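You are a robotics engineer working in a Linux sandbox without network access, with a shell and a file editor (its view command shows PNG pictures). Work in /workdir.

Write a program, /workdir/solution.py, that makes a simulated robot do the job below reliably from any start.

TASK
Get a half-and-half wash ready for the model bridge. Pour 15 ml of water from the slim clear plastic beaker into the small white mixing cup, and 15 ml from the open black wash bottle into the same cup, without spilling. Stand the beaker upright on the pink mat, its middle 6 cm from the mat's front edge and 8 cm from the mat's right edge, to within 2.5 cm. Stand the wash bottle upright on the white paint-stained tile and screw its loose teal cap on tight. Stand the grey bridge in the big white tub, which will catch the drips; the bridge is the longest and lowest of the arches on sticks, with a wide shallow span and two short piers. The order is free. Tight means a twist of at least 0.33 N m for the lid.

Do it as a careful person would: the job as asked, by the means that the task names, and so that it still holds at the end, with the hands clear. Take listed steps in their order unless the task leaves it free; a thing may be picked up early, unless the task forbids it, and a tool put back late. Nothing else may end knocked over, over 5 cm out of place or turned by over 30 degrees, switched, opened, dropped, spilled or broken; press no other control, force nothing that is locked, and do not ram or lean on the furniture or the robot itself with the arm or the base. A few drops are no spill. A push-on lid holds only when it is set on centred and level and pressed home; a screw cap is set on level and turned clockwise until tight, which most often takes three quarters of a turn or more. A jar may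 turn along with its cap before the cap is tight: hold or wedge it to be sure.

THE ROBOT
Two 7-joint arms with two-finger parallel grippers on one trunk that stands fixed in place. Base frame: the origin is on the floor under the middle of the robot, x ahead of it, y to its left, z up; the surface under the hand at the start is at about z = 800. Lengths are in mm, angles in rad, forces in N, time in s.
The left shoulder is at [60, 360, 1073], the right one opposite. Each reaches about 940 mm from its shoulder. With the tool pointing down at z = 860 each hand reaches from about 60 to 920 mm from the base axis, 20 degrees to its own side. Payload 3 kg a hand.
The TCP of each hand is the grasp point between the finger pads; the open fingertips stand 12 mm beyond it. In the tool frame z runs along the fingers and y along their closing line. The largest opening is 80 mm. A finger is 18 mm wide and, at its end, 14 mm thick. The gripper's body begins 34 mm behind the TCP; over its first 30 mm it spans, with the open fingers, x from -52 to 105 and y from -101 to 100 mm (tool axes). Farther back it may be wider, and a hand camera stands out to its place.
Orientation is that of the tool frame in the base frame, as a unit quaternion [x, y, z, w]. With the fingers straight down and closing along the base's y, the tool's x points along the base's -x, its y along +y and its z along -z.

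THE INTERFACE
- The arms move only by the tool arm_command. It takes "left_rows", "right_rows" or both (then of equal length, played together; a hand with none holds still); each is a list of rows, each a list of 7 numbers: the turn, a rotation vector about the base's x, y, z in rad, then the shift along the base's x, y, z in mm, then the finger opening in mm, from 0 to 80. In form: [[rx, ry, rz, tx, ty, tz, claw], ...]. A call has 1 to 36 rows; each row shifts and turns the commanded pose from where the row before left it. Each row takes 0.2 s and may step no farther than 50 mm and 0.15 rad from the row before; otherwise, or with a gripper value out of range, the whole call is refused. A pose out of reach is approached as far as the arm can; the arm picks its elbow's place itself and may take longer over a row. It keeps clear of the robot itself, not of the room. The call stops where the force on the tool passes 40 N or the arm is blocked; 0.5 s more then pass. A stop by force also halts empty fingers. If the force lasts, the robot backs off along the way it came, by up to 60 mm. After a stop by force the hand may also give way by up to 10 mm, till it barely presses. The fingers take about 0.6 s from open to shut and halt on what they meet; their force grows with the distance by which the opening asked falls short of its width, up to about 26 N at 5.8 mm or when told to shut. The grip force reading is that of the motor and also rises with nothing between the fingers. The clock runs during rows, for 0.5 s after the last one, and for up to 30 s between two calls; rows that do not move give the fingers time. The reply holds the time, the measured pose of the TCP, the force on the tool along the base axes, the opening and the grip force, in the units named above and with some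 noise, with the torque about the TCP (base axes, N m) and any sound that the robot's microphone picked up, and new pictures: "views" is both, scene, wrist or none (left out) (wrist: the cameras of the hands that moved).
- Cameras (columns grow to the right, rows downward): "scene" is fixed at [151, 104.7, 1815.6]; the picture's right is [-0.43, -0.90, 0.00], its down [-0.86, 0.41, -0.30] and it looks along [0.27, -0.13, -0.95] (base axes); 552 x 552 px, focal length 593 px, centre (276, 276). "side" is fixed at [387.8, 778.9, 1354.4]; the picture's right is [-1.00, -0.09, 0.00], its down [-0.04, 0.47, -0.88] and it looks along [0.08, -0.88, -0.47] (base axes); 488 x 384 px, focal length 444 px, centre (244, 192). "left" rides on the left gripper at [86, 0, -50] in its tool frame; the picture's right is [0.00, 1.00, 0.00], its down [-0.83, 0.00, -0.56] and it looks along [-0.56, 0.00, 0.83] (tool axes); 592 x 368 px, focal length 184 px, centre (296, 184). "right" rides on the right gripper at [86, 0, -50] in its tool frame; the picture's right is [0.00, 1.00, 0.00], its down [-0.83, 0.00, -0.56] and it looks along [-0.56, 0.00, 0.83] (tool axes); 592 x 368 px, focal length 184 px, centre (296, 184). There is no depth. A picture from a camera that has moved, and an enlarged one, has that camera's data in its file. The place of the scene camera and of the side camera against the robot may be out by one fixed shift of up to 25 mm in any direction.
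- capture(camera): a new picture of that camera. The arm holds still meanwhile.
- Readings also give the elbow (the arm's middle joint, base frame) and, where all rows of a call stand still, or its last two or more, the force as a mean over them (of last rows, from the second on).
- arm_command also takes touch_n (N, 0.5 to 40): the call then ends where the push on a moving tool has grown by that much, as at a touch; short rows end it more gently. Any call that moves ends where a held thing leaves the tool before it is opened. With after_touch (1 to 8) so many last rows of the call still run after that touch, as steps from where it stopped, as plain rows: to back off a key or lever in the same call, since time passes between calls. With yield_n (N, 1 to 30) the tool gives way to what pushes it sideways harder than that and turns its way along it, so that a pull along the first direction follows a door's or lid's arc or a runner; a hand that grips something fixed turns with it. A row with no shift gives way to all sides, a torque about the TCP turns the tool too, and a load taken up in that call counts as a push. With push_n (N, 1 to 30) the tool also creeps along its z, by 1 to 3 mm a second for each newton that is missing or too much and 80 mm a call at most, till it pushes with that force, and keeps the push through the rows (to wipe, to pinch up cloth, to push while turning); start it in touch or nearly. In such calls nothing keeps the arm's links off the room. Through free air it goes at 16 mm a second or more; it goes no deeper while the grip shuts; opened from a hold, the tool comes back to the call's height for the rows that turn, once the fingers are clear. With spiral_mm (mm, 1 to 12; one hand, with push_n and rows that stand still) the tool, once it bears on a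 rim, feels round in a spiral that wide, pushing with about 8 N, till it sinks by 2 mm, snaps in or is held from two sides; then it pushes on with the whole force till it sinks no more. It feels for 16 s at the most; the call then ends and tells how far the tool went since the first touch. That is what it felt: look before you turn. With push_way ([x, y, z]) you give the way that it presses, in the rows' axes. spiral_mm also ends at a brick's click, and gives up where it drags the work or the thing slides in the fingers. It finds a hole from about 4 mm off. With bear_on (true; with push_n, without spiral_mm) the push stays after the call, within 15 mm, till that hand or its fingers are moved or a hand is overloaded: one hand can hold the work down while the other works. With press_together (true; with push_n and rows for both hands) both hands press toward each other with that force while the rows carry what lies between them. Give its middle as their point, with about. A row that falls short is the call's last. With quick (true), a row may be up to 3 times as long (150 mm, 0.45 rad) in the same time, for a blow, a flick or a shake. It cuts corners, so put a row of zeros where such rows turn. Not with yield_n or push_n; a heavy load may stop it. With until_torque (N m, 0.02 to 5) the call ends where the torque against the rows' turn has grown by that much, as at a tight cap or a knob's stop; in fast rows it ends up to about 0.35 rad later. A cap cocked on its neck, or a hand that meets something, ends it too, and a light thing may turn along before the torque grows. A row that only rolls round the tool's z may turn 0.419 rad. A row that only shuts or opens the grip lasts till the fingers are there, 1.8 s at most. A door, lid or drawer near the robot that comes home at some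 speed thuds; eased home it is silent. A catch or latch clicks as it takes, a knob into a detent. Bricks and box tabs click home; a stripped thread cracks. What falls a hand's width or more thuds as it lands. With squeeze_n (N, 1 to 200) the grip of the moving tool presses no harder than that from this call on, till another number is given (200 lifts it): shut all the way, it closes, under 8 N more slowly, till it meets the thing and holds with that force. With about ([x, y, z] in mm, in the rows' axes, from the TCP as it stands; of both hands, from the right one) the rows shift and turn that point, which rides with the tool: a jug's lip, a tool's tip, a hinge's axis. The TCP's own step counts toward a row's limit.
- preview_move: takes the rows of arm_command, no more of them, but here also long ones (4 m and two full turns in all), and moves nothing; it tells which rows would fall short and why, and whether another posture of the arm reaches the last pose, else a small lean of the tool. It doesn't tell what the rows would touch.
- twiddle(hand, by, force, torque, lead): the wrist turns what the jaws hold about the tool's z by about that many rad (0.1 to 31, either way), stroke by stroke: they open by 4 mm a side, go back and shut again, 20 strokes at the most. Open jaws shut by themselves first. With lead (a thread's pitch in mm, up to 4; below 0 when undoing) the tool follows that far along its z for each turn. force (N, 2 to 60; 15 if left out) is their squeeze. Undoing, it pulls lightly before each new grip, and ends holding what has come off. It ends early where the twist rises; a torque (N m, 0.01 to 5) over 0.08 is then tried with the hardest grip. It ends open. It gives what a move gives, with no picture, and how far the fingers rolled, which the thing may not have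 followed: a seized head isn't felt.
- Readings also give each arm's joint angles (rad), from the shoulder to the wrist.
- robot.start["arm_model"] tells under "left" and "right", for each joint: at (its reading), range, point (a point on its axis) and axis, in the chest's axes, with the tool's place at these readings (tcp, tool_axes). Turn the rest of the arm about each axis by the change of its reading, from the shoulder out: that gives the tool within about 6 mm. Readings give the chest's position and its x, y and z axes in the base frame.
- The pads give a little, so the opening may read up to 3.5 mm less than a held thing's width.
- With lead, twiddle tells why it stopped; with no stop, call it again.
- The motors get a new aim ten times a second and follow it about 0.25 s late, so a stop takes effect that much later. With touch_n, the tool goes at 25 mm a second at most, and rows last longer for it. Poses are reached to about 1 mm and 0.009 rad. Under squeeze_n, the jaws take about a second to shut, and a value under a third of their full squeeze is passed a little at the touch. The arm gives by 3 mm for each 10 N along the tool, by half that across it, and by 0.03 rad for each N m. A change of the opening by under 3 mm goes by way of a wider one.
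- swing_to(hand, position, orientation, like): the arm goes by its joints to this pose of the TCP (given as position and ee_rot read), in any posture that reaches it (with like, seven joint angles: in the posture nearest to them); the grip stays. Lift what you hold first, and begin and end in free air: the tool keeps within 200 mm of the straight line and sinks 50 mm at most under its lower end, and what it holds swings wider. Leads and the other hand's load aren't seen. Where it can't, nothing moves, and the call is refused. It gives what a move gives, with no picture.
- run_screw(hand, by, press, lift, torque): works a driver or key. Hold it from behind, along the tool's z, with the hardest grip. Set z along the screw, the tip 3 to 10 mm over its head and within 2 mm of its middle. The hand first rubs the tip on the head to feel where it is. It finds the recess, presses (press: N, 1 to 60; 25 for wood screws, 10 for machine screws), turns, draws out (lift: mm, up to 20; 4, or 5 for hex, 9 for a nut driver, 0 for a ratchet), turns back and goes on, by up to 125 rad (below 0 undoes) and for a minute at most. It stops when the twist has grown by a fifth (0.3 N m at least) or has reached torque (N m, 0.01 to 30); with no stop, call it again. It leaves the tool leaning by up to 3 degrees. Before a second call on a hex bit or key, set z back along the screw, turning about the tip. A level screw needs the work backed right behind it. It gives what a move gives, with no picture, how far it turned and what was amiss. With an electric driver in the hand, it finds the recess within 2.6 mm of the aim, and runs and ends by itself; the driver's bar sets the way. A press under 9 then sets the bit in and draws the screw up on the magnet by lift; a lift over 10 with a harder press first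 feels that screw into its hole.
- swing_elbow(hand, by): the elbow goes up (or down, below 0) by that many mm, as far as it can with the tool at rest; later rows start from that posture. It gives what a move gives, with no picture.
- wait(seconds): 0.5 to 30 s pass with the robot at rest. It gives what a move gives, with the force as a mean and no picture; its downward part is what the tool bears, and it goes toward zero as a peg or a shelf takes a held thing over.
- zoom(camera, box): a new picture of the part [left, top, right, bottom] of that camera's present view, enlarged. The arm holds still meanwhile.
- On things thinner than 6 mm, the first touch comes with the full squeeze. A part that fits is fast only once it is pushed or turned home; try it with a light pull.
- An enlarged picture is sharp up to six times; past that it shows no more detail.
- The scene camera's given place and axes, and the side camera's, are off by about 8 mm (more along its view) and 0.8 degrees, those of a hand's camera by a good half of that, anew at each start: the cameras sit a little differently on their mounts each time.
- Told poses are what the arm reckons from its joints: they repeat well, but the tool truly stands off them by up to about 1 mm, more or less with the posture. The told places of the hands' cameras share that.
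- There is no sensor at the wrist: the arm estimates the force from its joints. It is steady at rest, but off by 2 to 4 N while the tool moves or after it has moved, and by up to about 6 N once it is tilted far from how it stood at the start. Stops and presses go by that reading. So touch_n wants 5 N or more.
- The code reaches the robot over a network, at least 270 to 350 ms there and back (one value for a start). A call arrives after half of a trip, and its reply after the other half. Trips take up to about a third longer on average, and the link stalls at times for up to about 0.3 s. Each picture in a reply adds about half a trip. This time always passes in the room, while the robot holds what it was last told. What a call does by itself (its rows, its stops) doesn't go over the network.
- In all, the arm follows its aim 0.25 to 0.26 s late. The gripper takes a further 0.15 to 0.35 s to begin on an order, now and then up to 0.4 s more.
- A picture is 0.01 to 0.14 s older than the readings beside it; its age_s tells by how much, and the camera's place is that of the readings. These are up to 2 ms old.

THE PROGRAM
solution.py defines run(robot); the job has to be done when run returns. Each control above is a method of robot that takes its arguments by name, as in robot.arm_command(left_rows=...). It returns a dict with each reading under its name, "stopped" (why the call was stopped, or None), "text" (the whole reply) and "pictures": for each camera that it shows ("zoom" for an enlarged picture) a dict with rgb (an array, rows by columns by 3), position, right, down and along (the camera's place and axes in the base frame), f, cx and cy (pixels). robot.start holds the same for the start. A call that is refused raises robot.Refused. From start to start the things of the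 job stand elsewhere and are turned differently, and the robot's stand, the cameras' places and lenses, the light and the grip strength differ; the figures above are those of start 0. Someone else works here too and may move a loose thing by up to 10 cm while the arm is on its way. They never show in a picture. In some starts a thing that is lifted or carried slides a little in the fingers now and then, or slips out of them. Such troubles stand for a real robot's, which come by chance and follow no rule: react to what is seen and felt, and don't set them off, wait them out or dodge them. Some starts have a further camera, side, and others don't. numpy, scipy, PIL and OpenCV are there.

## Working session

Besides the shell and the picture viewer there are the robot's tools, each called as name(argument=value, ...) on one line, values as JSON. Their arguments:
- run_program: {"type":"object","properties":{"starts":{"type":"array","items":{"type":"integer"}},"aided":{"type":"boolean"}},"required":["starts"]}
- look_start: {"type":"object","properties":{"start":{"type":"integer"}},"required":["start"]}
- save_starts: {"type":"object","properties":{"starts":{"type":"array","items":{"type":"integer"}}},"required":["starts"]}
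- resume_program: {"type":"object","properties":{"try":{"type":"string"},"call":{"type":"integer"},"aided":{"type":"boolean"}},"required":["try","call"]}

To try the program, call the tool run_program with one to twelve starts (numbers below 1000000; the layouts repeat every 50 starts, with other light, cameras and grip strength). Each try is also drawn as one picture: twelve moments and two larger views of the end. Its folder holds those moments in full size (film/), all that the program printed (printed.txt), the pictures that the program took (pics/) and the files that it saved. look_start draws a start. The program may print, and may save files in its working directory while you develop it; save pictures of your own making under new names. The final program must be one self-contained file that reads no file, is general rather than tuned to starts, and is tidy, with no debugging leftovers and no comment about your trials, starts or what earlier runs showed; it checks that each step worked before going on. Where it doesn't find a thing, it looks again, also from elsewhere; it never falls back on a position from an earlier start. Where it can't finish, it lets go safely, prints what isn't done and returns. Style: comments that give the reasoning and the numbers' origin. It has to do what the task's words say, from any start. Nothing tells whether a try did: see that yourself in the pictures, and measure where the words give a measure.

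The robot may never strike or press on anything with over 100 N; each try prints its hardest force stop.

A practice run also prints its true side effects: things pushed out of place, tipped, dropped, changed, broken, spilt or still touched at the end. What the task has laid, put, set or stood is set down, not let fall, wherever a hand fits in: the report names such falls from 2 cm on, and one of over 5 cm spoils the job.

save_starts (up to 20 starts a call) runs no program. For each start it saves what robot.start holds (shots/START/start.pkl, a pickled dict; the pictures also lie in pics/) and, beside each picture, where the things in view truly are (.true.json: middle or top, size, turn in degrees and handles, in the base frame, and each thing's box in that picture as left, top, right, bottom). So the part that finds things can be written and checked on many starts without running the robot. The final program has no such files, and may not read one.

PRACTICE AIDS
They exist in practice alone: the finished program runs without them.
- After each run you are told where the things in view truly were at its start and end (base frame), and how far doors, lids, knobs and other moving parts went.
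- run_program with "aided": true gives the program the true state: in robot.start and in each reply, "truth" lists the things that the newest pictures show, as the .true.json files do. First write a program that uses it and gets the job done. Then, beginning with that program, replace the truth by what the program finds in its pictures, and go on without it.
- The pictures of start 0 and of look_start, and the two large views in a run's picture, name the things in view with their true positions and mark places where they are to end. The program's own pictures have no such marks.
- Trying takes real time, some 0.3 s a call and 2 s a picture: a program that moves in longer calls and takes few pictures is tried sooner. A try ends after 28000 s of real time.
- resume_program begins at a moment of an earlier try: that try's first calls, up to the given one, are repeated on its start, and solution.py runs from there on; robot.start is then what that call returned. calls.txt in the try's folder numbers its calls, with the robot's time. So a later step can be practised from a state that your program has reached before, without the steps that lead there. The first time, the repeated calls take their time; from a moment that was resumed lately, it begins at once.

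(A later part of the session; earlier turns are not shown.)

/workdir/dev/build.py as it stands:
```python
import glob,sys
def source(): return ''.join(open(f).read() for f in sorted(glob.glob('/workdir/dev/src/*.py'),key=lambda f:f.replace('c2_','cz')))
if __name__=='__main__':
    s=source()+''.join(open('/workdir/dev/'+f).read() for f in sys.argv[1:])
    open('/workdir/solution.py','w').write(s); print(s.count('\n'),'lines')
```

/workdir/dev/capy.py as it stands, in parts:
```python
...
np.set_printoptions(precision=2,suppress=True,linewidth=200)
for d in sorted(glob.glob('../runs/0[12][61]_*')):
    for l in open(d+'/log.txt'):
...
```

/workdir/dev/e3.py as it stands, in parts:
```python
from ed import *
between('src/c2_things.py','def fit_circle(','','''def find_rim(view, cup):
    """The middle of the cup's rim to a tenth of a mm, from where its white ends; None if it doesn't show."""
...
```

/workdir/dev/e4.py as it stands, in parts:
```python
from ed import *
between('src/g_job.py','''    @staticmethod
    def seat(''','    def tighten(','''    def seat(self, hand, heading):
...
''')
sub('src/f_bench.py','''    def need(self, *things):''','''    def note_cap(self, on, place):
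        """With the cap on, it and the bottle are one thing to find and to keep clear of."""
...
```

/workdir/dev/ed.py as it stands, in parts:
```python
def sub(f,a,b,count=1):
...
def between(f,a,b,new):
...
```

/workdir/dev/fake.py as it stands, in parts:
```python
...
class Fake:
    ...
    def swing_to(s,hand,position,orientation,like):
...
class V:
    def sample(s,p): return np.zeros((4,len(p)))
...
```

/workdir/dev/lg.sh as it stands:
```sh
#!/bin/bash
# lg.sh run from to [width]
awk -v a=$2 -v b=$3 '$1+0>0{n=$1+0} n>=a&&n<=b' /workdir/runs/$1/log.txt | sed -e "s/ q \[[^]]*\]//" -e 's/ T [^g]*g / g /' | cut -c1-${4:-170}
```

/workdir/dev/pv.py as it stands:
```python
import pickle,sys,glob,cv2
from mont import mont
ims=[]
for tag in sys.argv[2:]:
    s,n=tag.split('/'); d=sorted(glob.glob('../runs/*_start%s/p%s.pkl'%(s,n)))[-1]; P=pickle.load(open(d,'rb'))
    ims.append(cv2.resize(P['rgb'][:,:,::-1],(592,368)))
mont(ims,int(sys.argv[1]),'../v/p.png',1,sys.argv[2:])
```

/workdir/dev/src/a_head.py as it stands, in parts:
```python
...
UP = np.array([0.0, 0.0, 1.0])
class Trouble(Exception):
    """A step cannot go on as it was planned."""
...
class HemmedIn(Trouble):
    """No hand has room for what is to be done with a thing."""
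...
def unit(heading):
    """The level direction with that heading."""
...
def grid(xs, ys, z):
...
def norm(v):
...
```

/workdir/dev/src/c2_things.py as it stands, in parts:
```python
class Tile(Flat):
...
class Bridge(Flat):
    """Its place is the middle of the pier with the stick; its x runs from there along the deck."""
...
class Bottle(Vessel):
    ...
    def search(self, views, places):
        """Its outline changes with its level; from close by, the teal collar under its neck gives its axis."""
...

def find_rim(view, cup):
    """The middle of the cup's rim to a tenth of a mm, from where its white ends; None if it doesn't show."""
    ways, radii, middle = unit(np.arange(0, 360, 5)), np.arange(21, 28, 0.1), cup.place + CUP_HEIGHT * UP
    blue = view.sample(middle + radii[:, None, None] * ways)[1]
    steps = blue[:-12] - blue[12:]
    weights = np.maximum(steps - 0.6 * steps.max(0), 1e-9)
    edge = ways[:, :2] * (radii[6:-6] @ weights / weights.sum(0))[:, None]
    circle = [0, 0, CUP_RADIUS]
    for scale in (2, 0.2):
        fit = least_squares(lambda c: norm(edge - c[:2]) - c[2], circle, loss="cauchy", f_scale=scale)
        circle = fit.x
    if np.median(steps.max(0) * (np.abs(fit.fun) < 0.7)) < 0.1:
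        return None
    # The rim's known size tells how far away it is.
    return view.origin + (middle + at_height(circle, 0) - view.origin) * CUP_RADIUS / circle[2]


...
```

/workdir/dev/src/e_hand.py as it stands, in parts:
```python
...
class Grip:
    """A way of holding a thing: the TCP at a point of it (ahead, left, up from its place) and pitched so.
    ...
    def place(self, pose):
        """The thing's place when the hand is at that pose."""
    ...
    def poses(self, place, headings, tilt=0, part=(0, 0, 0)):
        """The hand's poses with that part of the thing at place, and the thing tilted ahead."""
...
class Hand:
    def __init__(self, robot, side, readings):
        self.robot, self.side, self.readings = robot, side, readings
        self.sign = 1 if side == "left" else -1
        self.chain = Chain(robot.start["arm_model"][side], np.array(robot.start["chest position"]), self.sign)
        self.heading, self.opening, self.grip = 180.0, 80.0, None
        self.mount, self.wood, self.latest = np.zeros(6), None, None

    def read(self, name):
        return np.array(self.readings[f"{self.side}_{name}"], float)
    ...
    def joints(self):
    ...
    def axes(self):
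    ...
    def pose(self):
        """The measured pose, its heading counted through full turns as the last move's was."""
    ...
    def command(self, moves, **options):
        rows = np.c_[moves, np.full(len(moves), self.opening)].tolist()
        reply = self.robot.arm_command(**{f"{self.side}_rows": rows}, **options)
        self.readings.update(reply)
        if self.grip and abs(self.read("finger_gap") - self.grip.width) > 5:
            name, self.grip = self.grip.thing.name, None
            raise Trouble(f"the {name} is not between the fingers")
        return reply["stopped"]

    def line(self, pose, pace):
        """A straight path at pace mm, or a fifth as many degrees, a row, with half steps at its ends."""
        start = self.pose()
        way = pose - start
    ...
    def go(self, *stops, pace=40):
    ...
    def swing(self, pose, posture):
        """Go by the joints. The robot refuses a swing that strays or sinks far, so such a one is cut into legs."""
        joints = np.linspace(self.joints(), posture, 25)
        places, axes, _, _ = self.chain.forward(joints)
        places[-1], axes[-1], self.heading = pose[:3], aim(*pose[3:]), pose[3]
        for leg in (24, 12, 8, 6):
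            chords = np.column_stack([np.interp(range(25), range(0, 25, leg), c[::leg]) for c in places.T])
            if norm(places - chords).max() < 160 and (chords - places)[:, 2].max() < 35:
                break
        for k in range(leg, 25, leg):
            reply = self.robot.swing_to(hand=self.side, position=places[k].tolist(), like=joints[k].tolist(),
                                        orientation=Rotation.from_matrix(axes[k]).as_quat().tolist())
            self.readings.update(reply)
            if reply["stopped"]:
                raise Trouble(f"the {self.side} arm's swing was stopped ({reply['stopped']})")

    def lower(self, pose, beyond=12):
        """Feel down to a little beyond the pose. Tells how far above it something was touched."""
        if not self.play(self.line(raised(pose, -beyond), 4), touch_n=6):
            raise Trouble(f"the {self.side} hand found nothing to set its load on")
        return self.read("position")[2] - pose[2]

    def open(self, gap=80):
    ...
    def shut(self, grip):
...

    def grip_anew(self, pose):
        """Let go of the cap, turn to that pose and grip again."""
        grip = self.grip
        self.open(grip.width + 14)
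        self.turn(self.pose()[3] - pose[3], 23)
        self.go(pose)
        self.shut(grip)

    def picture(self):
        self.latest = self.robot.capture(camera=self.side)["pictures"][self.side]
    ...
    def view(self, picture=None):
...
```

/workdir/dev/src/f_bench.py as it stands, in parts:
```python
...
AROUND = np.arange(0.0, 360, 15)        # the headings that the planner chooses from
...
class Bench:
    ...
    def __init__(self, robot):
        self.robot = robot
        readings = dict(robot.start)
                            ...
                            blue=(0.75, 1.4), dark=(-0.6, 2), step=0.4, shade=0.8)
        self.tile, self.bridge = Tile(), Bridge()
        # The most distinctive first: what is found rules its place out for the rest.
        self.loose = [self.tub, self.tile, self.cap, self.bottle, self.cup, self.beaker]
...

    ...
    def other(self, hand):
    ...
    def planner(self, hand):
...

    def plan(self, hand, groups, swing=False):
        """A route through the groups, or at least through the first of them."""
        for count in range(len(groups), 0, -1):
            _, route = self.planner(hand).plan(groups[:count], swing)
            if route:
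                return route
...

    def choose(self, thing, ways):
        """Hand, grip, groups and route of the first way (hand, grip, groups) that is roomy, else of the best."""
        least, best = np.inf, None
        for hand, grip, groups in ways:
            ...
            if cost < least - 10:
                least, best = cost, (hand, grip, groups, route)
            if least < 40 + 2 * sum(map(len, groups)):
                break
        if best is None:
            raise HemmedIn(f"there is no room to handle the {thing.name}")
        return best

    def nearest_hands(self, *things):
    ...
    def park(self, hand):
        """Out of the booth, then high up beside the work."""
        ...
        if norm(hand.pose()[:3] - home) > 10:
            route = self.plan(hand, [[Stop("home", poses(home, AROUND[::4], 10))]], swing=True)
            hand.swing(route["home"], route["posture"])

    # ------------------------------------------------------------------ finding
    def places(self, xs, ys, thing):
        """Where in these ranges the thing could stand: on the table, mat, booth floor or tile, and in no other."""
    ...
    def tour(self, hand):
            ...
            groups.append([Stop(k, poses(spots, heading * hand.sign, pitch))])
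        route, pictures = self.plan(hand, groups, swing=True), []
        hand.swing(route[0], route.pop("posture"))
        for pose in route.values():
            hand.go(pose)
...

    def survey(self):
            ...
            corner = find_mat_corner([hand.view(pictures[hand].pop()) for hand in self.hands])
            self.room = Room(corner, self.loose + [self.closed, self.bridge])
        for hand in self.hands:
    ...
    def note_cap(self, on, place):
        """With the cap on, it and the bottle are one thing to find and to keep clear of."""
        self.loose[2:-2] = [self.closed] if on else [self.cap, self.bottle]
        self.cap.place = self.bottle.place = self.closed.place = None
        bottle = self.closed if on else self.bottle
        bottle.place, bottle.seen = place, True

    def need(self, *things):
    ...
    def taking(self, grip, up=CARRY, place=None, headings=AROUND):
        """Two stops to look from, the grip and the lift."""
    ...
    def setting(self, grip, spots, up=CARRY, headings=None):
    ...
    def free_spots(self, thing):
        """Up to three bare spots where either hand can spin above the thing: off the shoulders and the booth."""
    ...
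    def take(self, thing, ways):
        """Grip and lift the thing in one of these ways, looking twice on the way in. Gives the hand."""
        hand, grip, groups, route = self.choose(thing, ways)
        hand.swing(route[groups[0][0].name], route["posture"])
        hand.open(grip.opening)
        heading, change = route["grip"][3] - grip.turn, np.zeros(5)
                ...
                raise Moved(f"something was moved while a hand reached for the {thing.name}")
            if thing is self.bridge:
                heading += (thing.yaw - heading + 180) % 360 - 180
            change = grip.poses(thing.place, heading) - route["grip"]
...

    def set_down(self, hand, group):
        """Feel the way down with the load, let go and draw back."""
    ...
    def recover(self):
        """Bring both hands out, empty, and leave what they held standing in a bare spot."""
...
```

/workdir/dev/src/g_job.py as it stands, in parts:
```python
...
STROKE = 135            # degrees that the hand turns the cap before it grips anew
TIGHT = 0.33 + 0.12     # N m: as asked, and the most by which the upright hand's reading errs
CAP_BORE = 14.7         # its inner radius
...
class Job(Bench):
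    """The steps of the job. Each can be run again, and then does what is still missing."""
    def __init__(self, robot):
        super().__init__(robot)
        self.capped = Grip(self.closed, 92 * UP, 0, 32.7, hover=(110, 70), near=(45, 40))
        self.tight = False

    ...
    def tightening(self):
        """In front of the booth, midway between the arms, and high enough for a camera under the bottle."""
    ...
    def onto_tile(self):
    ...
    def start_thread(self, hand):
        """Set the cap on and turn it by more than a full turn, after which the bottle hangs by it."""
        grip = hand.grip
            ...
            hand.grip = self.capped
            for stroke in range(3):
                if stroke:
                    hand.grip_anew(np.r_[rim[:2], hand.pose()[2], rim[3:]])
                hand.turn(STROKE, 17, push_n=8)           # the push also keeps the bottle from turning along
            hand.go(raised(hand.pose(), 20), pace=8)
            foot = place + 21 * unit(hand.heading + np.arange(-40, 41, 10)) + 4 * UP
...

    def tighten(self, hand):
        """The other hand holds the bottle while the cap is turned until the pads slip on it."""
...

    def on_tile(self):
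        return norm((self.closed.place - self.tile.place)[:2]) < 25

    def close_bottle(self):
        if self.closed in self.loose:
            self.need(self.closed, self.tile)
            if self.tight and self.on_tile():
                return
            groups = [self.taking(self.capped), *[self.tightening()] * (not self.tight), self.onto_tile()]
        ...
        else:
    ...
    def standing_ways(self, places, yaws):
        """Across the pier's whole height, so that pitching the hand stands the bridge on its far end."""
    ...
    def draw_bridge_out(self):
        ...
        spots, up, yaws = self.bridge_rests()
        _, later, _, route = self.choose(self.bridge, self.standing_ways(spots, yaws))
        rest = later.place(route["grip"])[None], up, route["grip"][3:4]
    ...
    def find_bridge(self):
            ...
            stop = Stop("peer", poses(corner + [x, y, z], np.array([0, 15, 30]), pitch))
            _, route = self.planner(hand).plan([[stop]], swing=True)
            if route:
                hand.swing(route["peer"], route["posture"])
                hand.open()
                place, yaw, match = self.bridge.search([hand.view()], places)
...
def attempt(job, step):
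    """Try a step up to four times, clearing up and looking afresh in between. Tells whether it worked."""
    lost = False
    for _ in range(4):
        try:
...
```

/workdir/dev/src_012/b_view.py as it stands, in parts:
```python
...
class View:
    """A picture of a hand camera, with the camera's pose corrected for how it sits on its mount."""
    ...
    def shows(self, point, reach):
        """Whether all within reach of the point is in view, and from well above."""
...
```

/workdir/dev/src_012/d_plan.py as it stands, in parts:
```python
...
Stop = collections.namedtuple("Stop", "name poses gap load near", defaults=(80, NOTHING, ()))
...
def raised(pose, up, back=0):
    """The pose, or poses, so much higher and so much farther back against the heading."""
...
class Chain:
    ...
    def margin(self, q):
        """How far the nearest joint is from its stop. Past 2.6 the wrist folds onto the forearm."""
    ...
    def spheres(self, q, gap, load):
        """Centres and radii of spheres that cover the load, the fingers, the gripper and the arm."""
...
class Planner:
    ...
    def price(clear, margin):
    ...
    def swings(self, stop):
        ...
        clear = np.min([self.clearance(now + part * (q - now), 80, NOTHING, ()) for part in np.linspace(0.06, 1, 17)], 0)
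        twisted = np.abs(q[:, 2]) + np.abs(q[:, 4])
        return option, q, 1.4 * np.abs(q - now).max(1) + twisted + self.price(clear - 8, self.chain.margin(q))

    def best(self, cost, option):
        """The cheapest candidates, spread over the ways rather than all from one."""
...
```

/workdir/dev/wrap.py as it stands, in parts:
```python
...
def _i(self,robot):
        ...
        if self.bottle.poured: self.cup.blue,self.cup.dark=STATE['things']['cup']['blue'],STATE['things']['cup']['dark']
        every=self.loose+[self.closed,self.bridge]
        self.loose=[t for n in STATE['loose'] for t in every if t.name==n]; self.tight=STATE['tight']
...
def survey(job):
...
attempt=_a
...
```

```bash
cd /workdir/dev; sed -i "s#sorted(glob.glob('../runs/0\[12\]\[61\]_\*'))#sorted(glob.glob('../runs/016_*')+glob.glob('../runs/021_*'))#" capy.py; python3 capy.py | cut -c1-150
```

```text
start152 cap L,B,K 3.71 [0.82 0.88] [-0.08 -0.04] B-K [0.87 0.96] bg [0.25 0.28] w 29.0 c -2.5
start152 cap L,B,K 3.8 [0.79 0.85] [-0.07 -0.04] B-K [0.84 0.93] bg [0.03 0.3 ] w 26.0 c -1.1
start154 cap L,B,K 3.74 [0.77 0.83] [-0.06 -0.03] B-K [0.8 0.9] bg [0.06 0.08] w 20.0 c -0.1
start154 cap L,B,K 3.61 [0.8  0.85] [-0.07 -0.04] B-K [0.84 0.92] bg [0.32 0.38] w 24.0 c 0.4
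start155 cap L,B,K 3.9 [0.95 1.  ] [-0.09 -0.01] B-K [0.96 1.09] bg [0.41 0.45] w 32.0 c -1.0
start155 cap L,B,K 3.5 [0.74 0.8 ] [-0.05 -0.01] B-K [0.77 0.84] bg [0.31 0.35] w 14.0 c -1.7
start156 cap L,B,K 3.75 [0.76 0.8 ] [-0.07 -0.05] B-K [0.82 0.87] bg [0.25 0.28] w 17.0 c 1.4
start156 cap L,B,K 3.71 [0.84 0.88] [-0.09 -0.06] B-K [0.9  0.96] bg [0.22 0.29] w 28.0 c -1.1
start158 cap L,B,K 3.7 [0.81 0.87] [-0.08 -0.04] B-K [0.87 0.94] bg [0.09 0.28] w 25.0 c -1.3
start158 cap L,B,K 3.67 [0.92 1.  ] [-0.11 -0.08] B-K [1.01 1.11] bg [0.22 0.38] w 33.0 c -0.1
start159 cap L,B,K 3.66 [0.68 0.81] [-0.06 -0.03] B-K [0.71 0.86] bg [0.01 0.04] w 19.0 c -0.1
start159 cap L,B,K 3.51 [0.72 0.8 ] [-0.05 -0.  ] B-K [0.74 0.84] bg [0.3 0.4] w 13.0 c -1.4
start162 cap L,B,K 3.51 [0.81 0.86] [-0.07 -0.04] B-K [0.86 0.92] bg [0.28 0.3 ] w 27.0 c -0.7
start162 cap L,B,K 3.45 [0.58 0.62] [-0.01  0.04] B-K [0.56 0.62] bg [0.39 0.45] w 0.0 c 7.5
start164 cap L,B,K 3.53 [0.7 0.8] [-0.05 -0.02] B-K [0.72 0.85] bg [0.03 0.05] w 17.0 c -1.2
start164 cap L,B,K 3.73 [0.64 0.69] [-0.02  0.04] B-K [0.63 0.71] bg [0.29 0.32] w 1.0 c 2.2
start165 cap L,B,K 3.89 [0.58 0.68] [-0.02  0.04] B-K [0.55 0.7 ] bg [-0.22  0.22] w 1.0 c -2.6
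start165 cap L,B,K 3.73 [0.65 0.73] [-0.04 -0.01] B-K [0.68 0.77] bg [0.26 0.36] w 6.0 c 0.8
start169 cap L,B,K 4.03 [0.86 0.92] [-0.01  0.02] B-K [0.87 0.94] bg [0.27 0.41] w 27.0 c -1.4
start169 cap L,B,K 4.05 [0.75 0.93] [-0.1  -0.05] B-K [0.8  1.03] bg [0.08 0.17] w 28.0 c 2.4
start170 cap L,B,K 3.57 [0.74 0.81] [-0.06 -0.02] B-K [0.78 0.86] bg [0.27 0.32] w 18.0 c -1.6
start170 cap L,B,K 3.63 [0.62 0.74] [0.   0.03] B-K [0.59 0.74] bg [0.3  0.32] w 3.0 c 0.3
start171 cap L,B,K 3.63 [0.83 0.88] [-0.07 -0.04] B-K [0.87 0.95] bg [0.27 0.38] w 28.0 c -1.7
start171 cap L,B,K 3.76 [0.81 0.87] [-0.05 -0.01] B-K [0.86 0.91] bg [0.29 0.31] w 25.0 c -0.9
start173 cap L,B,K 4.11 [0.85 0.9 ] [-0.04 -0.02] B-K [0.87 0.95] bg [0.35 0.43] w 27.0 c -0.6
start173 cap L,B,K 3.71 [0.67 0.73] [-0.04 -0.01] B-K [0.69 0.76] bg [0.33 0.34] w 5.0 c 0.2
start174 cap L,B,K 3.76 [0.83 0.87] [-0.07 -0.04] B-K [0.89 0.94] bg [0.32 0.36] w 28.0 c -1.0
start174 cap L,B,K 3.64 [0.79 0.84] [-0.06 -0.02] B-K [0.85 0.91] bg [0.3  0.35] w 24.0 c -1.3
start175 cap L,B,K 3.45 [0.78 0.85] [-0.06 -0.02] B-K [0.81 0.91] bg [0.04 0.3 ] w 22.0 c -0.5
start176 cap L,B,K 3.79 [0.74 0.82] [-0.05 -0.03] B-K [0.78 0.87] bg [0.28 0.35] w 19.0 c -1.8
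start176 cap L,B,K 3.72 [0.77 0.84] [-0.05 -0.02] B-K [0.82 0.9 ] bg [0.3  0.34] w 22.0 c -2.2
start177 cap L,B,K 3.74 [0.69 0.75] [-0.04 -0.02] B-K [0.71 0.79] bg [0.02 0.05] w 12.0 c -2.3
start177 cap L,B,K 3.66 [0.65 0.74] [-0.04 -0.01] B-K [0.66 0.77] bg [0.29 0.31] w 7.0 c -1.7
start178 cap L,B,K 3.55 [0.88 0.93] [-0.1  -0.08] B-K [0.96 1.03] bg [0.32 0.43] w 32.0 c -1.3
start179 cap L,B,K 3.54 [0.78 0.86] [-0.07 -0.02] B-K [0.82 0.91] bg [0.3  0.39] w 24.0 c -2.1
start179 cap L,B,K 3.85 [0.69 0.79] [-0.03 -0.  ] B-K [0.72 0.83] bg [0.32 0.36] w 13.0 c -5.2
```

```bash
cd /workdir/dev; cat ed.py; cat > e1.py <<'E'
from ed import *
# --- refusals
sub('src/d_plan.py','''        twisted = np.abs(q[:, 2]) + np.abs(q[:, 4])
        return option, q, 1.4 * np.abs(q - now).max(1) + twisted + self.price(clear - 8, self.chain.margin(q))
''','''        twisted = np.abs(q[:, 2]) + np.abs(q[:, 4])
        refused = sum(30 * (np.abs(q - posture).max(1) < 0.7) for posture in self.hand.refused)
        return option, q, 1.4 * np.abs(q - now).max(1) + twisted + refused + self.price(clear - 8, self.chain.margin(q))
''')
sub('src/e_hand.py','''        self.mount, self.wood, self.latest = np.zeros(6), None, None
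''','''        self.mount, self.wood, self.latest = np.zeros(6), None, None
        self.refused = []                   # postures that the robot found no swing to
''')
sub('src/e_hand.py','''        self.readings.update(reply)
        if self.grip and abs(self.read("finger_gap") - self.grip.width) > 5:
            name, self.grip = self.grip.thing.name, None
            raise Trouble(f"the {name} is not between the fingers")
        return reply["stopped"]
''','''        self.readings.update(reply)
        self.check_grip()
        return reply["stopped"]

    def check_grip(self):
        if self.grip and abs(self.read("finger_gap") - self.grip.width) > 5:
            name, self.grip = self.grip.thing.name, None
            raise Trouble(f"the {name} is not between the fingers")
''')
sub('src/e_hand.py','''        """Go by the joints. The robot refuses a swing that strays or sinks far, so such a one is cut into legs."""
''','''        """Go by the joints, in legs that neither stray nor sink far. Tells whether the robot agreed to all."""
''')
sub('src/e_hand.py','''            reply = self.robot.swing_to(hand=self.side, position=places[k].tolist(), like=joints[k].tolist(),
                                        orientation=Rotation.from_matrix(axes[k]).as_quat().tolist())
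            self.readings.update(reply)
            if reply["stopped"]:
                raise Trouble(f"the {self.side} arm's swing was stopped ({reply['stopped']})")
''','''            try:
                reply = self.robot.swing_to(hand=self.side, position=places[k].tolist(), like=joints[k].tolist(),
                                            orientation=Rotation.from_matrix(axes[k]).as_quat().tolist())
            except self.robot.Refused:
                self.refused.append(posture)
                return False
            self.readings.update(reply)
            if reply["stopped"]:
                raise Trouble(f"the {self.side} arm's swing was stopped ({reply['stopped']})")
        return True
''')
sub('src/e_hand.py','''    def grip_anew(self, pose):
        """Let go of the cap, turn to that pose and grip again."""
        grip = self.grip
        self.open(grip.width + 14)
        self.turn(self.pose()[3] - pose[3], 23)
        self.go(pose)
        self.shut(grip)

''','')
sub('src/f_bench.py','''    def plan(self, hand, groups, swing=False):
        """A route through the groups, or at least through the first of them."""
        for count in range(len(groups), 0, -1):
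            _, route = self.planner(hand).plan(groups[:count], swing)
''','''    def plan(self, hand, groups):
        """A route of straight moves through the groups, or at least through the first of them."""
        for count in range(len(groups), 0, -1):
            _, route = self.planner(hand).plan(groups[:count])
''')
sub('src/f_bench.py','''    def choose(self, thing, ways):
        """Hand, grip, groups and route of the first way (hand, grip, groups) that is roomy, else of the best."""
''','''    def choose(self, ways):
        """Hand, grip and route of the first way (hand, grip, groups) that is roomy, else of the best."""
''')
sub('src/f_bench.py','(hand, grip, groups, route)\n','(hand, grip, route)\n')
sub('src/f_bench.py','''            raise HemmedIn(f"there is no room to handle the {thing.name}")
        return best
''','''            raise HemmedIn("no hand has room for the next moves")
        return best

    def swing(self, ways):
        """Swing to the first stop of one of the ways. Gives its hand, grip and route."""
        ways = list(ways)
        for _ in range(6):
            hand, grip, route = self.choose(ways)
            posture = route.pop("posture")
            if hand.swing(next(iter(route.values())), posture):
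                return hand, grip, route
            ways = [way for way in ways if way[0] is hand]          # it may be halfway there
        raise Trouble(f"the {hand.side} arm finds no way to swing")
''')
sub('src/f_bench.py','''            route = self.plan(hand, [[Stop("home", poses(home, AROUND[::4], 10))]], swing=True)
            hand.swing(route["home"], route["posture"])
''','''            self.swing([(hand, None, [[Stop("home", poses(home, AROUND[::4], 10))]])])
''')
sub('src/f_bench.py','''        route, pictures = self.plan(hand, groups, swing=True), []
        hand.swing(route[0], route.pop("posture"))
''','''        _, _, route = self.swing((hand, None, groups[:count]) for count in (4, 3, 2))
        pictures = []
''')
sub('src/f_bench.py','''        hand, grip, groups, route = self.choose(thing, ways)
        hand.swing(route[groups[0][0].name], route["posture"])
''','''        hand, grip, route = self.swing(ways)
''')
sub('src/g_job.py','''        _, later, _, route = self.choose(self.bridge, self.standing_ways(spots, yaws))''','''        _, later, route = self.choose(self.standing_ways(spots, yaws))''')
sub('src/g_job.py','''            _, route = self.planner(hand).plan([[stop]], swing=True)
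            if route:
                hand.swing(route["peer"], route["posture"])
''','''            with contextlib.suppress(HemmedIn):
                self.swing([(hand, None, [[stop]])])
''')
# --- the cap
sub('src/g_job.py','''Grip(self.closed, 92 * UP, 0,''','''Grip(self.closed, 93.5 * UP, 0,''')
sub('src/g_job.py','''        """Set the cap on and turn it by more than a full turn, after which the bottle hangs by it."""''','''        """Set the cap on and give it one stroke, after which the bottle hangs by it."""''')
sub('src/g_job.py','''            for stroke in range(3):
                if stroke:
                    hand.grip_anew(np.r_[rim[:2], hand.pose()[2], rim[3:]])
                hand.turn(STROKE, 17, push_n=8)           # the push also keeps the bottle from turning along
''','''            hand.turn(STROKE, 17, push_n=8)             # the push also keeps the bottle from turning along
''')
between('src/g_job.py','    def tighten(self, hand):','    def on_tile(self):','''    def grip_anew(self, hand, pose, turns):
        """Let go of the cap, sight it after each of two turns from that pose, and grip it again on its axis.

        The bottle rolls a little in the other hand under the twist. From between the open fingers
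        the cap's two sides tell only how far it lies to one side, so it takes two headings.
        """
        hand.open()
        aside, sides = np.arange(-38, 38.1, 0.5), np.repeat([-1, 1, 0, 1, -1], [6, 6, 57, 6, 6])
        lines = []
        for turn in turns:
            hand.turn(hand.heading - pose[3] + turn, 23)
            tcp, (_, across, along) = hand.read("position"), hand.axes().T
            _, blue, pink, _ = hand.view().sample(tcp + aside[:, None, None] * across + np.outer(range(2, 13, 2), along))
            middle = aside[np.correlate((blue - pink).mean(1), sides).argmax() + len(sides) // 2]
            lines.append([*across[:2], across[:2] @ tcp[:2] + middle])
        axis = np.linalg.solve(np.array(lines)[:, :2], np.array(lines)[:, 2])
        hand.go(np.r_[axis, pose[2], hand.heading, 0])
        hand.shut(self.capped)

    def tighten(self, hand):
        """The other hand holds the bottle while the cap is turned in short steps until it is tight."""
        helper = self.other(hand)
        meet = self.plan(hand, [self.tightening(), self.onto_tile()])["meet"]
        hand.go(meet, pace=30)
        grip = Grip(self.closed, (3, 0, 35), -90, 43)
        at = grip.poses(self.capped.place(meet), helper.sign * np.arange(45.0, 150, 15))
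        helper.open()
        _, _, route = self.swing([(helper, grip, [[Stop("beside", raised(at, 0, -130)), Stop("hold", at)]])])
        helper.go(route["hold"], pace=20)
        helper.shut(grip)
        twist = 0
        for _ in range(24):
            # A side force means that the hand turns off the cap's axis, and would wring it out of the fingers.
            if hand.heading < meet[3] - STROKE + 15 or norm(hand.read("force")[:2]) > 10:
                self.grip_anew(hand, meet, (90, 0))
            hand.turn(STROKE / 6, 6)
            helper.check_grip()
            # The twist grows by 0.3 N m a step, so one step more makes up for the reading's error of up to 0.2.
            self.tight, twist = twist > TIGHT, hand.read("ft_torque")[2]
            if self.tight:
                break
        self.grip_anew(hand, meet, (STROKE - 90, STROKE))
        helper.open()
        helper.go(route["beside"])
        self.park(helper)

''')
sub('src/g_job.py','''TIGHT = 0.33 + 0.12     # N m: as asked, and the most by which the upright hand's reading errs''','''TIGHT = 0.4             # N m: a fifth more than asked''')
sub('src/g_job.py','''    """Try a step up to four times''','''    """Try a step up to five times''')
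sub('src/g_job.py','''    lost = False
    for _ in range(4):''','''    lost = False
    for _ in range(5):''')
E
cp -r src src_bak21; python3 e1.py; grep -n "swing=True\|\.choose(\|grip_anew" src/*; python3 build.py wrap.py
```

```text
def sub(f,a,b,count=1):
    f='/workdir/dev/'+f; s=open(f).read(); assert s.count(a)>=1,(f,a); assert count!=1 or s.count(a)==1,(f,a,s.count(a))
    open(f,'w').write(s.replace(a,b))
def between(f,a,b,new):
    f='/workdir/dev/'+f; s=open(f).read(); i=s.index(a); j=s.index(b,i) if b else len(s)
    open(f,'w').write(s[:i]+new+s[j:])
src/f_bench.py:51:            cost, route = self.planner(hand).plan(groups, swing=True)
src/f_bench.py:64:            hand, grip, route = self.choose(ways)
src/g_job.py:212:    def grip_anew(self, hand, pose, turns):
src/g_job.py:246:                self.grip_anew(hand, meet, (90, 0))
src/g_job.py:253:        self.grip_anew(hand, meet, (STROKE - 90, STROKE))
src/g_job.py:314:        _, later, route = self.choose(self.standing_ways(spots, yaws))
1628 lines
```

```bash
cd /workdir/dev; ls ../runs/021_start178/p1[3-5]*.pkl | tr '\n' ' ' | sed 's#../runs/021_start178/##g'; echo; ls ../runs/021_start175/p1[3-9]*.pkl | tr '\n' ' ' | sed 's#../runs/021_start175/##g'; cat crop.py; grep "search capped" ../runs/021_start17[58]/log.txt | cut -c1-140
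```

```text
p134.pkl p136.pkl p138.pkl p140.pkl p144.pkl p146.pkl p148.pkl p150.pkl p154.pkl p156.pkl p158.pkl 
p134.pkl p136.pkl p138.pkl p140.pkl p144.pkl p146.pkl p148.pkl p150.pkl p156.pkl p161.pkl p163.pkl p165.pkl p167.pkl p171.pkl p173.pkl p175.pkl p177.pkl p181.pkl p185.pkl p187.pkl p195.pkl import pickle,sys
from build import source
exec(source())
from mont import mont
name=sys.argv[1]; ims=[]; import glob
for tag in sys.argv[2:]:
    s,n=tag.split('/'); d=sorted(glob.glob('../runs/*_start%s/p%s.pkl'%(s,n)))[-1]; P=pickle.load(open(d,'rb'))
    H=pickle.load(open(sorted(glob.glob(d[:-8]+'state*.pkl'))[-1],'rb'))['hands'][P['side']=='right']
    v=View(P,H['mount'],H['wood']); t=[x for k,x in P['truth'].items() if name in k][0]; c=np.array(t['centre']); u=v.pixel(c); r=max(t['size'])*.75*v.f/((c-v.origin)@v.axes[:,2])
    g=np.linspace(-r,r,230); uv=(u+np.stack(np.meshgrid(g,g),-1)).astype(np.float32); v.sample(c[None])
    b=np.uint8(np.clip(cv2.remap(v._maps,uv,None,cv2.INTER_LINEAR)[...,1]/1.2,0,1)*255)
    ims.append(np.vstack([cv2.remap(P['rgb'],uv,None,cv2.INTER_CUBIC)[:,:,::-1],cv2.applyColorMap(b,cv2.COLORMAP_TURBO)]))
mont(ims,8,'../v/c.png',1,sys.argv[2:])
../runs/021_start175/log.txt:    search capped bottle 8 34143 [ 733.1 -322.6  802. ] 0 0.64 err [ 269.1 -334.6]
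../runs/021_start175/log.txt:    search capped bottle 1 25 None 0 0.00 err 
../runs/021_start175/log.txt:    search capped bottle 1 3631 [ 786.7 -337.3  802. ] 0 1.00 err [ 322.7 -349.3]
../runs/021_start175/log.txt:    search capped bottle 8 34141 None 0 0.00 err 
../runs/021_start178/log.txt:    search capped bottle 8 34142 [608.9 524.8 800. ] 0 0.06 err [256.9 419.8]
../runs/021_start178/log.txt:    search capped bottle 8 34139 [619.7 543.1 800. ] 0 0.15 err [267.7 438.1]
../runs/021_start178/log.txt:    search capped bottle 8 34141 None 0 0.00 err 
```

```bash
cd /workdir/dev; python3 crop.py "wash bottle" 178/134 178/136 178/144 178/146 175/134 175/136 175/144 175/146; python3 pv.py 2 175/156 175/148
```

```text
(no output)
```

View /workdir/v/c.png

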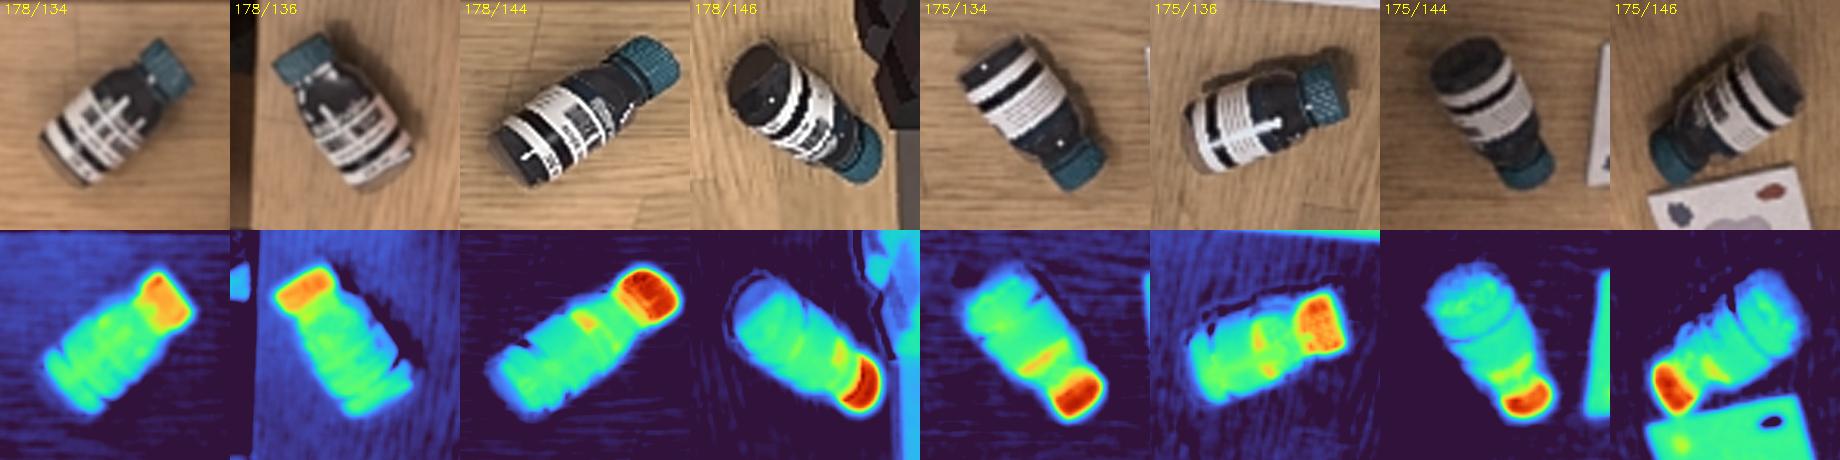

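View /workdir/v/p.png

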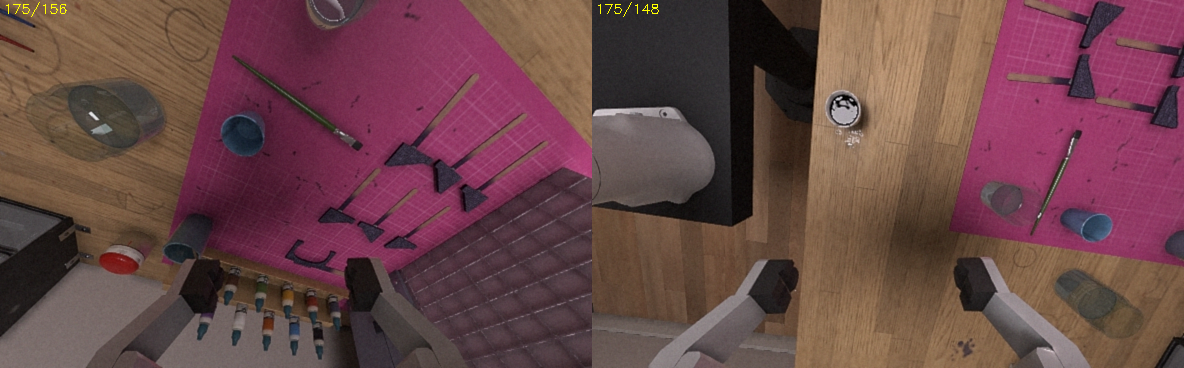

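```bash
cd /workdir/dev; cat > e2.py <<'E'
from ed import *
sub('src/c2_things.py','''def find_rim(view, cup):''','''class Fallen(Thing):
    """The capped bottle on its side. Its place is under the cap's middle; its x runs from foot to cap."""

    AXIS = 22                               # its height above the table
    yaws = np.arange(0, 360, 5.0)

    def __init__(self):
        super().__init__("fallen bottle", 22, 44, blue=(0.7, 1.5), dark=(-0.6, 2), step=0.3, shade=0.8)
        self.spheres = np.array([(x, 0, self.AXIS, 25) for x in (-70, -48, -26, -6)], float)
        self.core = 5 * unit(np.arange(0, 360, 45)) + self.AXIS * UP

    def columns(self):
        return [(self.place + x * unit(self.yaw) + self.height * UP, 26) for x in self.spheres[:, 0]]

    def outline(self, eye, places, yaws):
        """The sides of body and cap, and the point of each end that shows farthest out."""
        along, cap = unit(yaws)[:, None], places[:, None] + self.AXIS * UP
        side = np.cross(cap - eye, along)
        side /= norm(side)[..., None]
        x = np.tile(np.r_[-80:-29:10, -5:6:5], 2)[:, None]
        radius = np.where(x < -20, 22, 17) * np.repeat([[1], [-1]], len(x) // 2, 0)
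        ends, outward = cap + along * [[8], [-86]], along * [[1], [-1]]
        ends += np.cross(side, outward) * np.sign(((ends - eye) * along).sum(-1, keepdims=True)) * [[17], [22]]
        points = np.hstack([cap + x * along + radius * side, ends])
        normals = np.hstack([np.sign(radius) * side, outward])
        return points, normals, np.ones(points.shape[:2]) + 2 * (np.arange(len(x) + 2) >= len(x)), places[:, None] + self.core


def find_rim(view, cup):''')
sub('src/f_bench.py','''        self.tile, self.bridge = Tile(), Bridge()
''','''        self.tile, self.bridge, self.fallen = Tile(), Bridge(), Fallen()
''')
sub('src/f_bench.py','self.loose + [self.closed, self.bridge]','self.loose + [self.closed, self.fallen, self.bridge]')
sub('src/f_bench.py','''        self.loose[2:-2] = [self.closed] if on else [self.cap, self.bottle]
        self.cap.place = self.bottle.place = self.closed.place = None
        bottle = self.closed if on else self.bottle
        bottle.place, bottle.seen = place, True
''','''        self.loose[2:-2] = [self.fallen, self.closed] if on else [self.cap, self.bottle]
        for thing in (self.cap, self.bottle, self.fallen, self.closed):
            thing.place = place if thing is self.loose[3] else None
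            thing.seen = thing.place is not None
''')
sub('src/f_bench.py','''            if thing is self.bridge:
                heading +=''','''            if len(thing.yaws) > 1:
                heading +=''')
sub('src/g_job.py','''    def on_tile(self):''','''    def raise_bottle(self):
        """A capped bottle that has slipped out and fallen over is taken round its body and tipped upright."""
        self.closed.place, self.closed.seen = None, False
        spots, yaw = self.free_spots(self.fallen), np.array([self.fallen.yaw])
        upright = {Grip(self.fallen, (-38, 0, Fallen.AXIS + 4), pitch - 90, 43, hover=(110, 0), near=(65, 0)):
                   Grip(self.closed, (-4, 0, 48), pitch, 43) for pitch in (70, 62)}
        hand = self.take(self.fallen, ((hand, grip, [self.taking(grip, headings=yaw), self.setting(upright[grip], spots)])
                                       for grip in upright for hand in self.nearest_hands(self.fallen)))
        hand.grip = upright[hand.grip]
        self.note_cap(True, self.fallen.place)
        self.set_down(hand, self.setting(hand.grip, spots))
        self.park(hand)

    def on_tile(self):''')
sub('src/g_job.py','''        if self.closed in self.loose:
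            self.need(''','''        if self.closed in self.loose:
            if self.fallen.seen:
                self.raise_bottle()
            self.need(''')
sub('wrap.py',"every=self.loose+[self.closed,self.bridge]","every=self.loose+[self.closed,self.fallen,self.bridge]")
sub('wrap.py',"_MID={","_MID={'fallen bottle':(-41,0,22),")
E
python3 e2.py; cat > fal.py <<'E'
import pickle,glob,sys,time
from build import source
exec(source())
np.set_printoptions(precision=1,suppress=True,linewidth=200)
F=Fallen()
def load(d,ns):
    Ps=[pickle.load(open(d+'/p%03d.pkl'%n,'rb')) for n in ns]; H=pickle.load(open(sorted(glob.glob(d+'/state*'))[-1],'rb'))
    return Ps,[View(P,H['hands'][P['side']=='right']['mount'],H['hands'][P['side']=='right']['wood']) for P in Ps],H['corner']
for d in sorted(glob.glob('../runs/021_*')+glob.glob('../runs/016_start152')):
    ns=[int(l.split()[0]) for l in open(d+'/log.txt') if 'tour/picture' in l]
    for k in range(0,len(ns),8):
        Ps,V,c=load(d,ns[k:k+8]); T=Ps[-1]['truth']; t=time.time()
        pl=grid(np.arange(c[0]-270,c[0]+130,4),np.arange(c[1]-300,c[1]+1100,4),800).reshape(-1,3)
        p,y,m=F.search(V,pl); a=np.array(T['lid']['centre'])-T['wash bottle']['centre']
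        print(d[-3:],ns[k],p,'%.0f %.2f'%(y,m),'true',T['lid']['centre'],'%.0f'%np.degrees(np.arctan2(a[1],a[0])),'%.1fs'%(time.time()-t))
        if m>.5:
            for v in V:
                if v.shows(p,40): q,y,m=F.search([v],p+grid(np.arange(-8,9,4),np.arange(-8,9,4),0).reshape(-1,3)); print('    ',q,'%.0f %.2f'%(y,m),end='')
            print()
E
python3 fal.py
```

```text
152 7 [368.7 121.9 800. ] 332 0.43 true [370.0, 120.0, 808.0] 91 0.6s
152 123 None 0 0.00 true [353.0, -42.0, 886.0] 0 0.2s
169 7 [320.5 122.6 800. ] 331 0.48 true [320.0, 120.0, 808.0] 146 0.4s
170 7 [422.5 224.3 800. ] 21 0.46 true [420.0, 220.0, 808.0] 109 0.5s
171 7 [369.8 121.7 800. ] 328 0.42 true [370.0, 120.0, 808.0] 84 0.5s
173 7 [323.5 171.5 800. ] 30 0.45 true [320.0, 170.0, 808.0] 150 0.5s
174 7 [364.6 169.9 800. ] 160 0.49 true [370.0, 170.0, 808.0] 81 0.4s
174 30 [372.8 168.9 800. ] 327 0.45 true [370.0, 170.0, 808.0] 81 0.5s
174 52 [364.3 170.6 800. ] 168 0.47 true [370.0, 170.0, 808.0] 81 0.5s
174 74 [364.9 171.  800. ] 159 0.47 true [370.0, 170.0, 808.0] 81 0.4s
175 7 [418.2 217.3 800. ] 104 0.51 true [420.0, 220.0, 808.0] 100 0.5s
     [413.  220.4 800. ] 144 0.58     [420.4 227.5 800. ] 109 0.60     [419.1 228.6 800. ] 147 0.63     [418.9 220.8 800. ] 104 0.70     [415.7 203.3 800. ] 107 0.67
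175 134 [496.9  34.6 800. ] 34 0.80 true [498.0, 34.0, 822.0] 33 0.5s
     [496.4  35.1 800. ] 35 0.97     [493.6  33.7 800. ] 35 0.82     [501.5  36.  800. ] 32 0.98     [497.3  35.2 800. ] 35 0.92     [501.6  38.1 800. ] 35 0.95
175 161 [500.8  31.7 800. ] 29 0.71 true [498.0, 34.0, 822.0] 33 0.5s
     [498.   34.4 800. ] 32 0.98     [493.1  30.3 800. ] 313 0.73     [488.3  42.1 800. ] 47 0.89     [501.2  37.7 800. ] 34 1.00
176 7 [370.5 220.1 800. ] 324 0.45 true [370.0, 220.0, 808.0] 115 0.4s
177 7 [370.1 170.2 800. ] 324 0.44 true [370.0, 170.0, 808.0] 107 0.4s
177 182 None 0 0.00 true [373.0, 8.0, 893.0] 0 0.2s
178 7 [371.4 169.7 800. ] 328 0.45 true [370.0, 170.0, 808.0] 113 0.4s
178 134 [327.9 135.  800. ] 130 0.81 true [326.0, 136.0, 822.0] 130 0.5s
     [327.5 134.8 800. ] 131 0.87     [327.9 135.7 800. ] 130 0.86     [328.5 135.  800. ] 277 0.62     [326.8 133.9 800. ] 131 0.91     [324.4 136.2 800. ] 132 0.96     [322.6 137.3 800. ] 136 0.99
178 154 [327.3 133.1 800. ] 132 0.75 true [326.0, 136.0, 822.0] 130 0.5s
     [331.4 130.3 800. ] 130 0.84     [329.6 131.8 800. ] 130 0.89     [325.9 139.1 800. ] 130 0.97
178 174 [324.8 135.2 800. ] 133 0.75 true [326.0, 136.0, 822.0] 130 0.4s
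     [329.3 133.4 800. ] 130 0.85     [329.1 132.1 800. ] 131 0.89     [325.6 138.1 800. ] 130 0.96
179 7 [370.1 223.7 800. ] 84 0.48 true [370.0, 220.0, 808.0] 146 0.5s
```

```bash
cd /workdir/dev; sed -i 's/dark=(-0.6, 2), step=0.3, shade=0.8)/dark=(-0.6, 2), step=0.35)/' src/c2_things.py; python3 fal.py | grep -v "^1.. \(7\|30\|52\|74\) "
```

```text
152 123 None 0 0.00 true [353.0, -42.0, 886.0] 0 0.2s
175 134 [496.9  34.2 800. ] 33 0.73 true [498.0, 34.0, 822.0] 33 0.5s
     [496.8  34.4 800. ] 33 0.89     [492.6  32.2 800. ] 36 0.81     [500.9  35.7 800. ] 32 0.95     [497.3  35.  800. ] 36 0.82     [501.3  35.4 800. ] 33 0.87
175 161 [496.5  32.9 800. ] 32 0.56 true [498.0, 34.0, 822.0] 33 0.5s
     [497.4  35.2 800. ] 34 0.91     [495.   30.5 800. ] 255 0.47     [490.3  34.8 800. ] 42 0.84     [502.2  38.  800. ] 34 0.89
177 182 None 0 0.00 true [373.0, 8.0, 893.0] 0 0.2s
178 134 [328.1 135.  800. ] 130 0.76 true [326.0, 136.0, 822.0] 130 0.4s
     [327.6 135.2 800. ] 131 0.85     [327.9 135.1 800. ] 131 0.82     [325.  128.3 800. ] 273 0.49     [330.  130.1 800. ] 132 0.86     [326.6 138.5 800. ] 129 0.90     [324.2 141.2 800. ] 131 0.90
178 154 [329.6 132.7 800. ] 130 0.71 true [326.0, 136.0, 822.0] 130 0.5s
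     [331.8 130.2 800. ] 130 0.83     [331.1 132.8 800. ] 128 0.88     [325.9 138.7 800. ] 130 0.85
178 174 [328.  133.1 800. ] 132 0.66 true [326.0, 136.0, 822.0] 130 0.4s
     [329.3 133.  800. ] 132 0.82     [329.2 132.9 800. ] 130 0.89     [327.2 140.2 800. ] 127 0.88
```

```bash
cd /workdir/dev; grep -n "class Fallen" -A26 src/c2_things.py; cat build.py; cat t_water.py; ls ../runs/021_start175/state* ../runs/021_start178/state*; grep -n "^12[4-9] " ../runs/021_start175/calls.txt ../runs/021_start178/calls.txt
```

```text
81:class Fallen(Thing):
82-    """The capped bottle on its side. Its place is under the cap's middle; its x runs from foot to cap."""
83-
84-    AXIS = 22                               # its height above the table
85-    yaws = np.arange(0, 360, 5.0)
86-
87-    def __init__(self):
88-        super().__init__("fallen bottle", 22, 44, blue=(0.7, 1.5), dark=(-0.6, 2), step=0.35)
89-        self.spheres = np.array([(x, 0, self.AXIS, 25) for x in (-70, -48, -26, -6)], float)
90-        self.core = 5 * unit(np.arange(0, 360, 45)) + self.AXIS * UP
91-
92-    def columns(self):
93-        return [(self.place + x * unit(self.yaw) + self.height * UP, 26) for x in self.spheres[:, 0]]
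94-
95-    def outline(self, eye, places, yaws):
96-        """The sides of body and cap, and the point of each end that shows farthest out."""
97-        along, cap = unit(yaws)[:, None], places[:, None] + self.AXIS * UP
98-        side = np.cross(cap - eye, along)
99-        side /= norm(side)[..., None]
100-        x = np.tile(np.r_[-80:-29:10, -5:6:5], 2)[:, None]
101-        radius = np.where(x < -20, 22, 17) * np.repeat([[1], [-1]], len(x) // 2, 0)
102-        ends, outward = cap + along * [[8], [-86]], along * [[1], [-1]]
103-        ends += np.cross(side, outward) * np.sign(((ends - eye) * along).sum(-1, keepdims=True)) * [[17], [22]]
104-        points = np.hstack([cap + x * along + radius * side, ends])
105-        normals = np.hstack([np.sign(radius) * side, outward])
106-        return points, normals, np.ones(points.shape[:2]) + 2 * (np.arange(len(x) + 2) >= len(x)), places[:, None] + self.core
107-
import glob,sys
def source(): return ''.join(open(f).read() for f in sorted(glob.glob('/workdir/dev/src/*.py'),key=lambda f:f.replace('c2_','cz')))
if __name__=='__main__':
    s=source()+''.join(open('/workdir/dev/'+f).read() for f in sys.argv[1:])
    open('/workdir/solution.py','w').write(s); print(s.count('\n'),'lines')

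def _run(robot):
    job=Job(robot); attempt(job,job.pour_water)
../runs/021_start175/state024.pkl
../runs/021_start175/state054.pkl
../runs/021_start175/state085.pkl
../runs/021_start175/state151.pkl
../runs/021_start175/state178.pkl
../runs/021_start175/state217.pkl
../runs/021_start178/state024.pkl
../runs/021_start178/state053.pkl
../runs/021_start178/state081.pkl
../runs/021_start178/state151.pkl
../runs/021_start178/state171.pkl
../runs/021_start178/state191.pkl
../runs/021_start178/state228.pkl
../runs/021_start175/calls.txt:124:124 313.4 s arm_command
../runs/021_start175/calls.txt:125:125 315.5 s arm_command
../runs/021_start175/calls.txt:126:126 318.1 s arm_command
../runs/021_start175/calls.txt:127:127 320.0 s arm_command
../runs/021_start175/calls.txt:128:128 323.6 s swing_to
../runs/021_start175/calls.txt:129:129 325.9 s arm_command
../runs/021_start178/calls.txt:124:124 302.7 s arm_command
../runs/021_start178/calls.txt:125:125 304.8 s arm_command
../runs/021_start178/calls.txt:126:126 306.9 s arm_command
../runs/021_start178/calls.txt:127:127 308.7 s arm_command
../runs/021_start178/calls.txt:128:128 311.8 s swing_to
../runs/021_start178/calls.txt:129:129 313.9 s arm_command
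```

```bash
cd /workdir/dev; cat > mkstate.py <<'E'
import sys,base64
# mkstate.py run stateNNN n  -> t_state.py
b=base64.b64encode(open('../runs/%s/state%s.pkl'%(sys.argv[1],sys.argv[2]),'rb').read()).decode()
open('t_state.py','w').write('\nimport base64\nSTATE=_pk.loads(base64.b64decode("%s")); STATE["n"]=%s\n'%(b,sys.argv[3]))
E
cat > t_fallen.py <<'E'
def _run(robot):
    job=Job(robot); job.note_cap(True,job.bottle.place); job.recover(); job.survey(); print(attempt(job,job.close_bottle))
E
bash lg.sh 021_start175 128 131 120; python3 mkstate.py 021_start175 085 131; python3 build.py wrap.py t_state.py t_fallen.py
```

```text
128 recover/park/swing r 323.6 [249.4, -680.2, 1100.1] F [0.2, -0.9, 1.1] g 79.9 0.1 
129 recover/open l 325.9 [427.3, -1.7, 1072.9] F [-1.3, -0.2, 0.7] g 79.9 0.0 
    plan left ['home'] 2 0.0s [[180.0, 10.0]]
130 recover/park/swing l 328.6 [498.2, 412.8, 1101.6] F [-0.3, 1.0, 0.1] g 79.9 0.0 
131 recover/park/swing l 330.7 [250.1, 679.2, 1100.4] F [-0.7, -0.1, -0.7] g 79.9 0.1 
    plan left [0, 1, 2, 3] 11 0.2s [[180.0, 10.0], [100.0, 15.0], [260.0, 22.0], [170.0, 12.0]]
1676 lines
```

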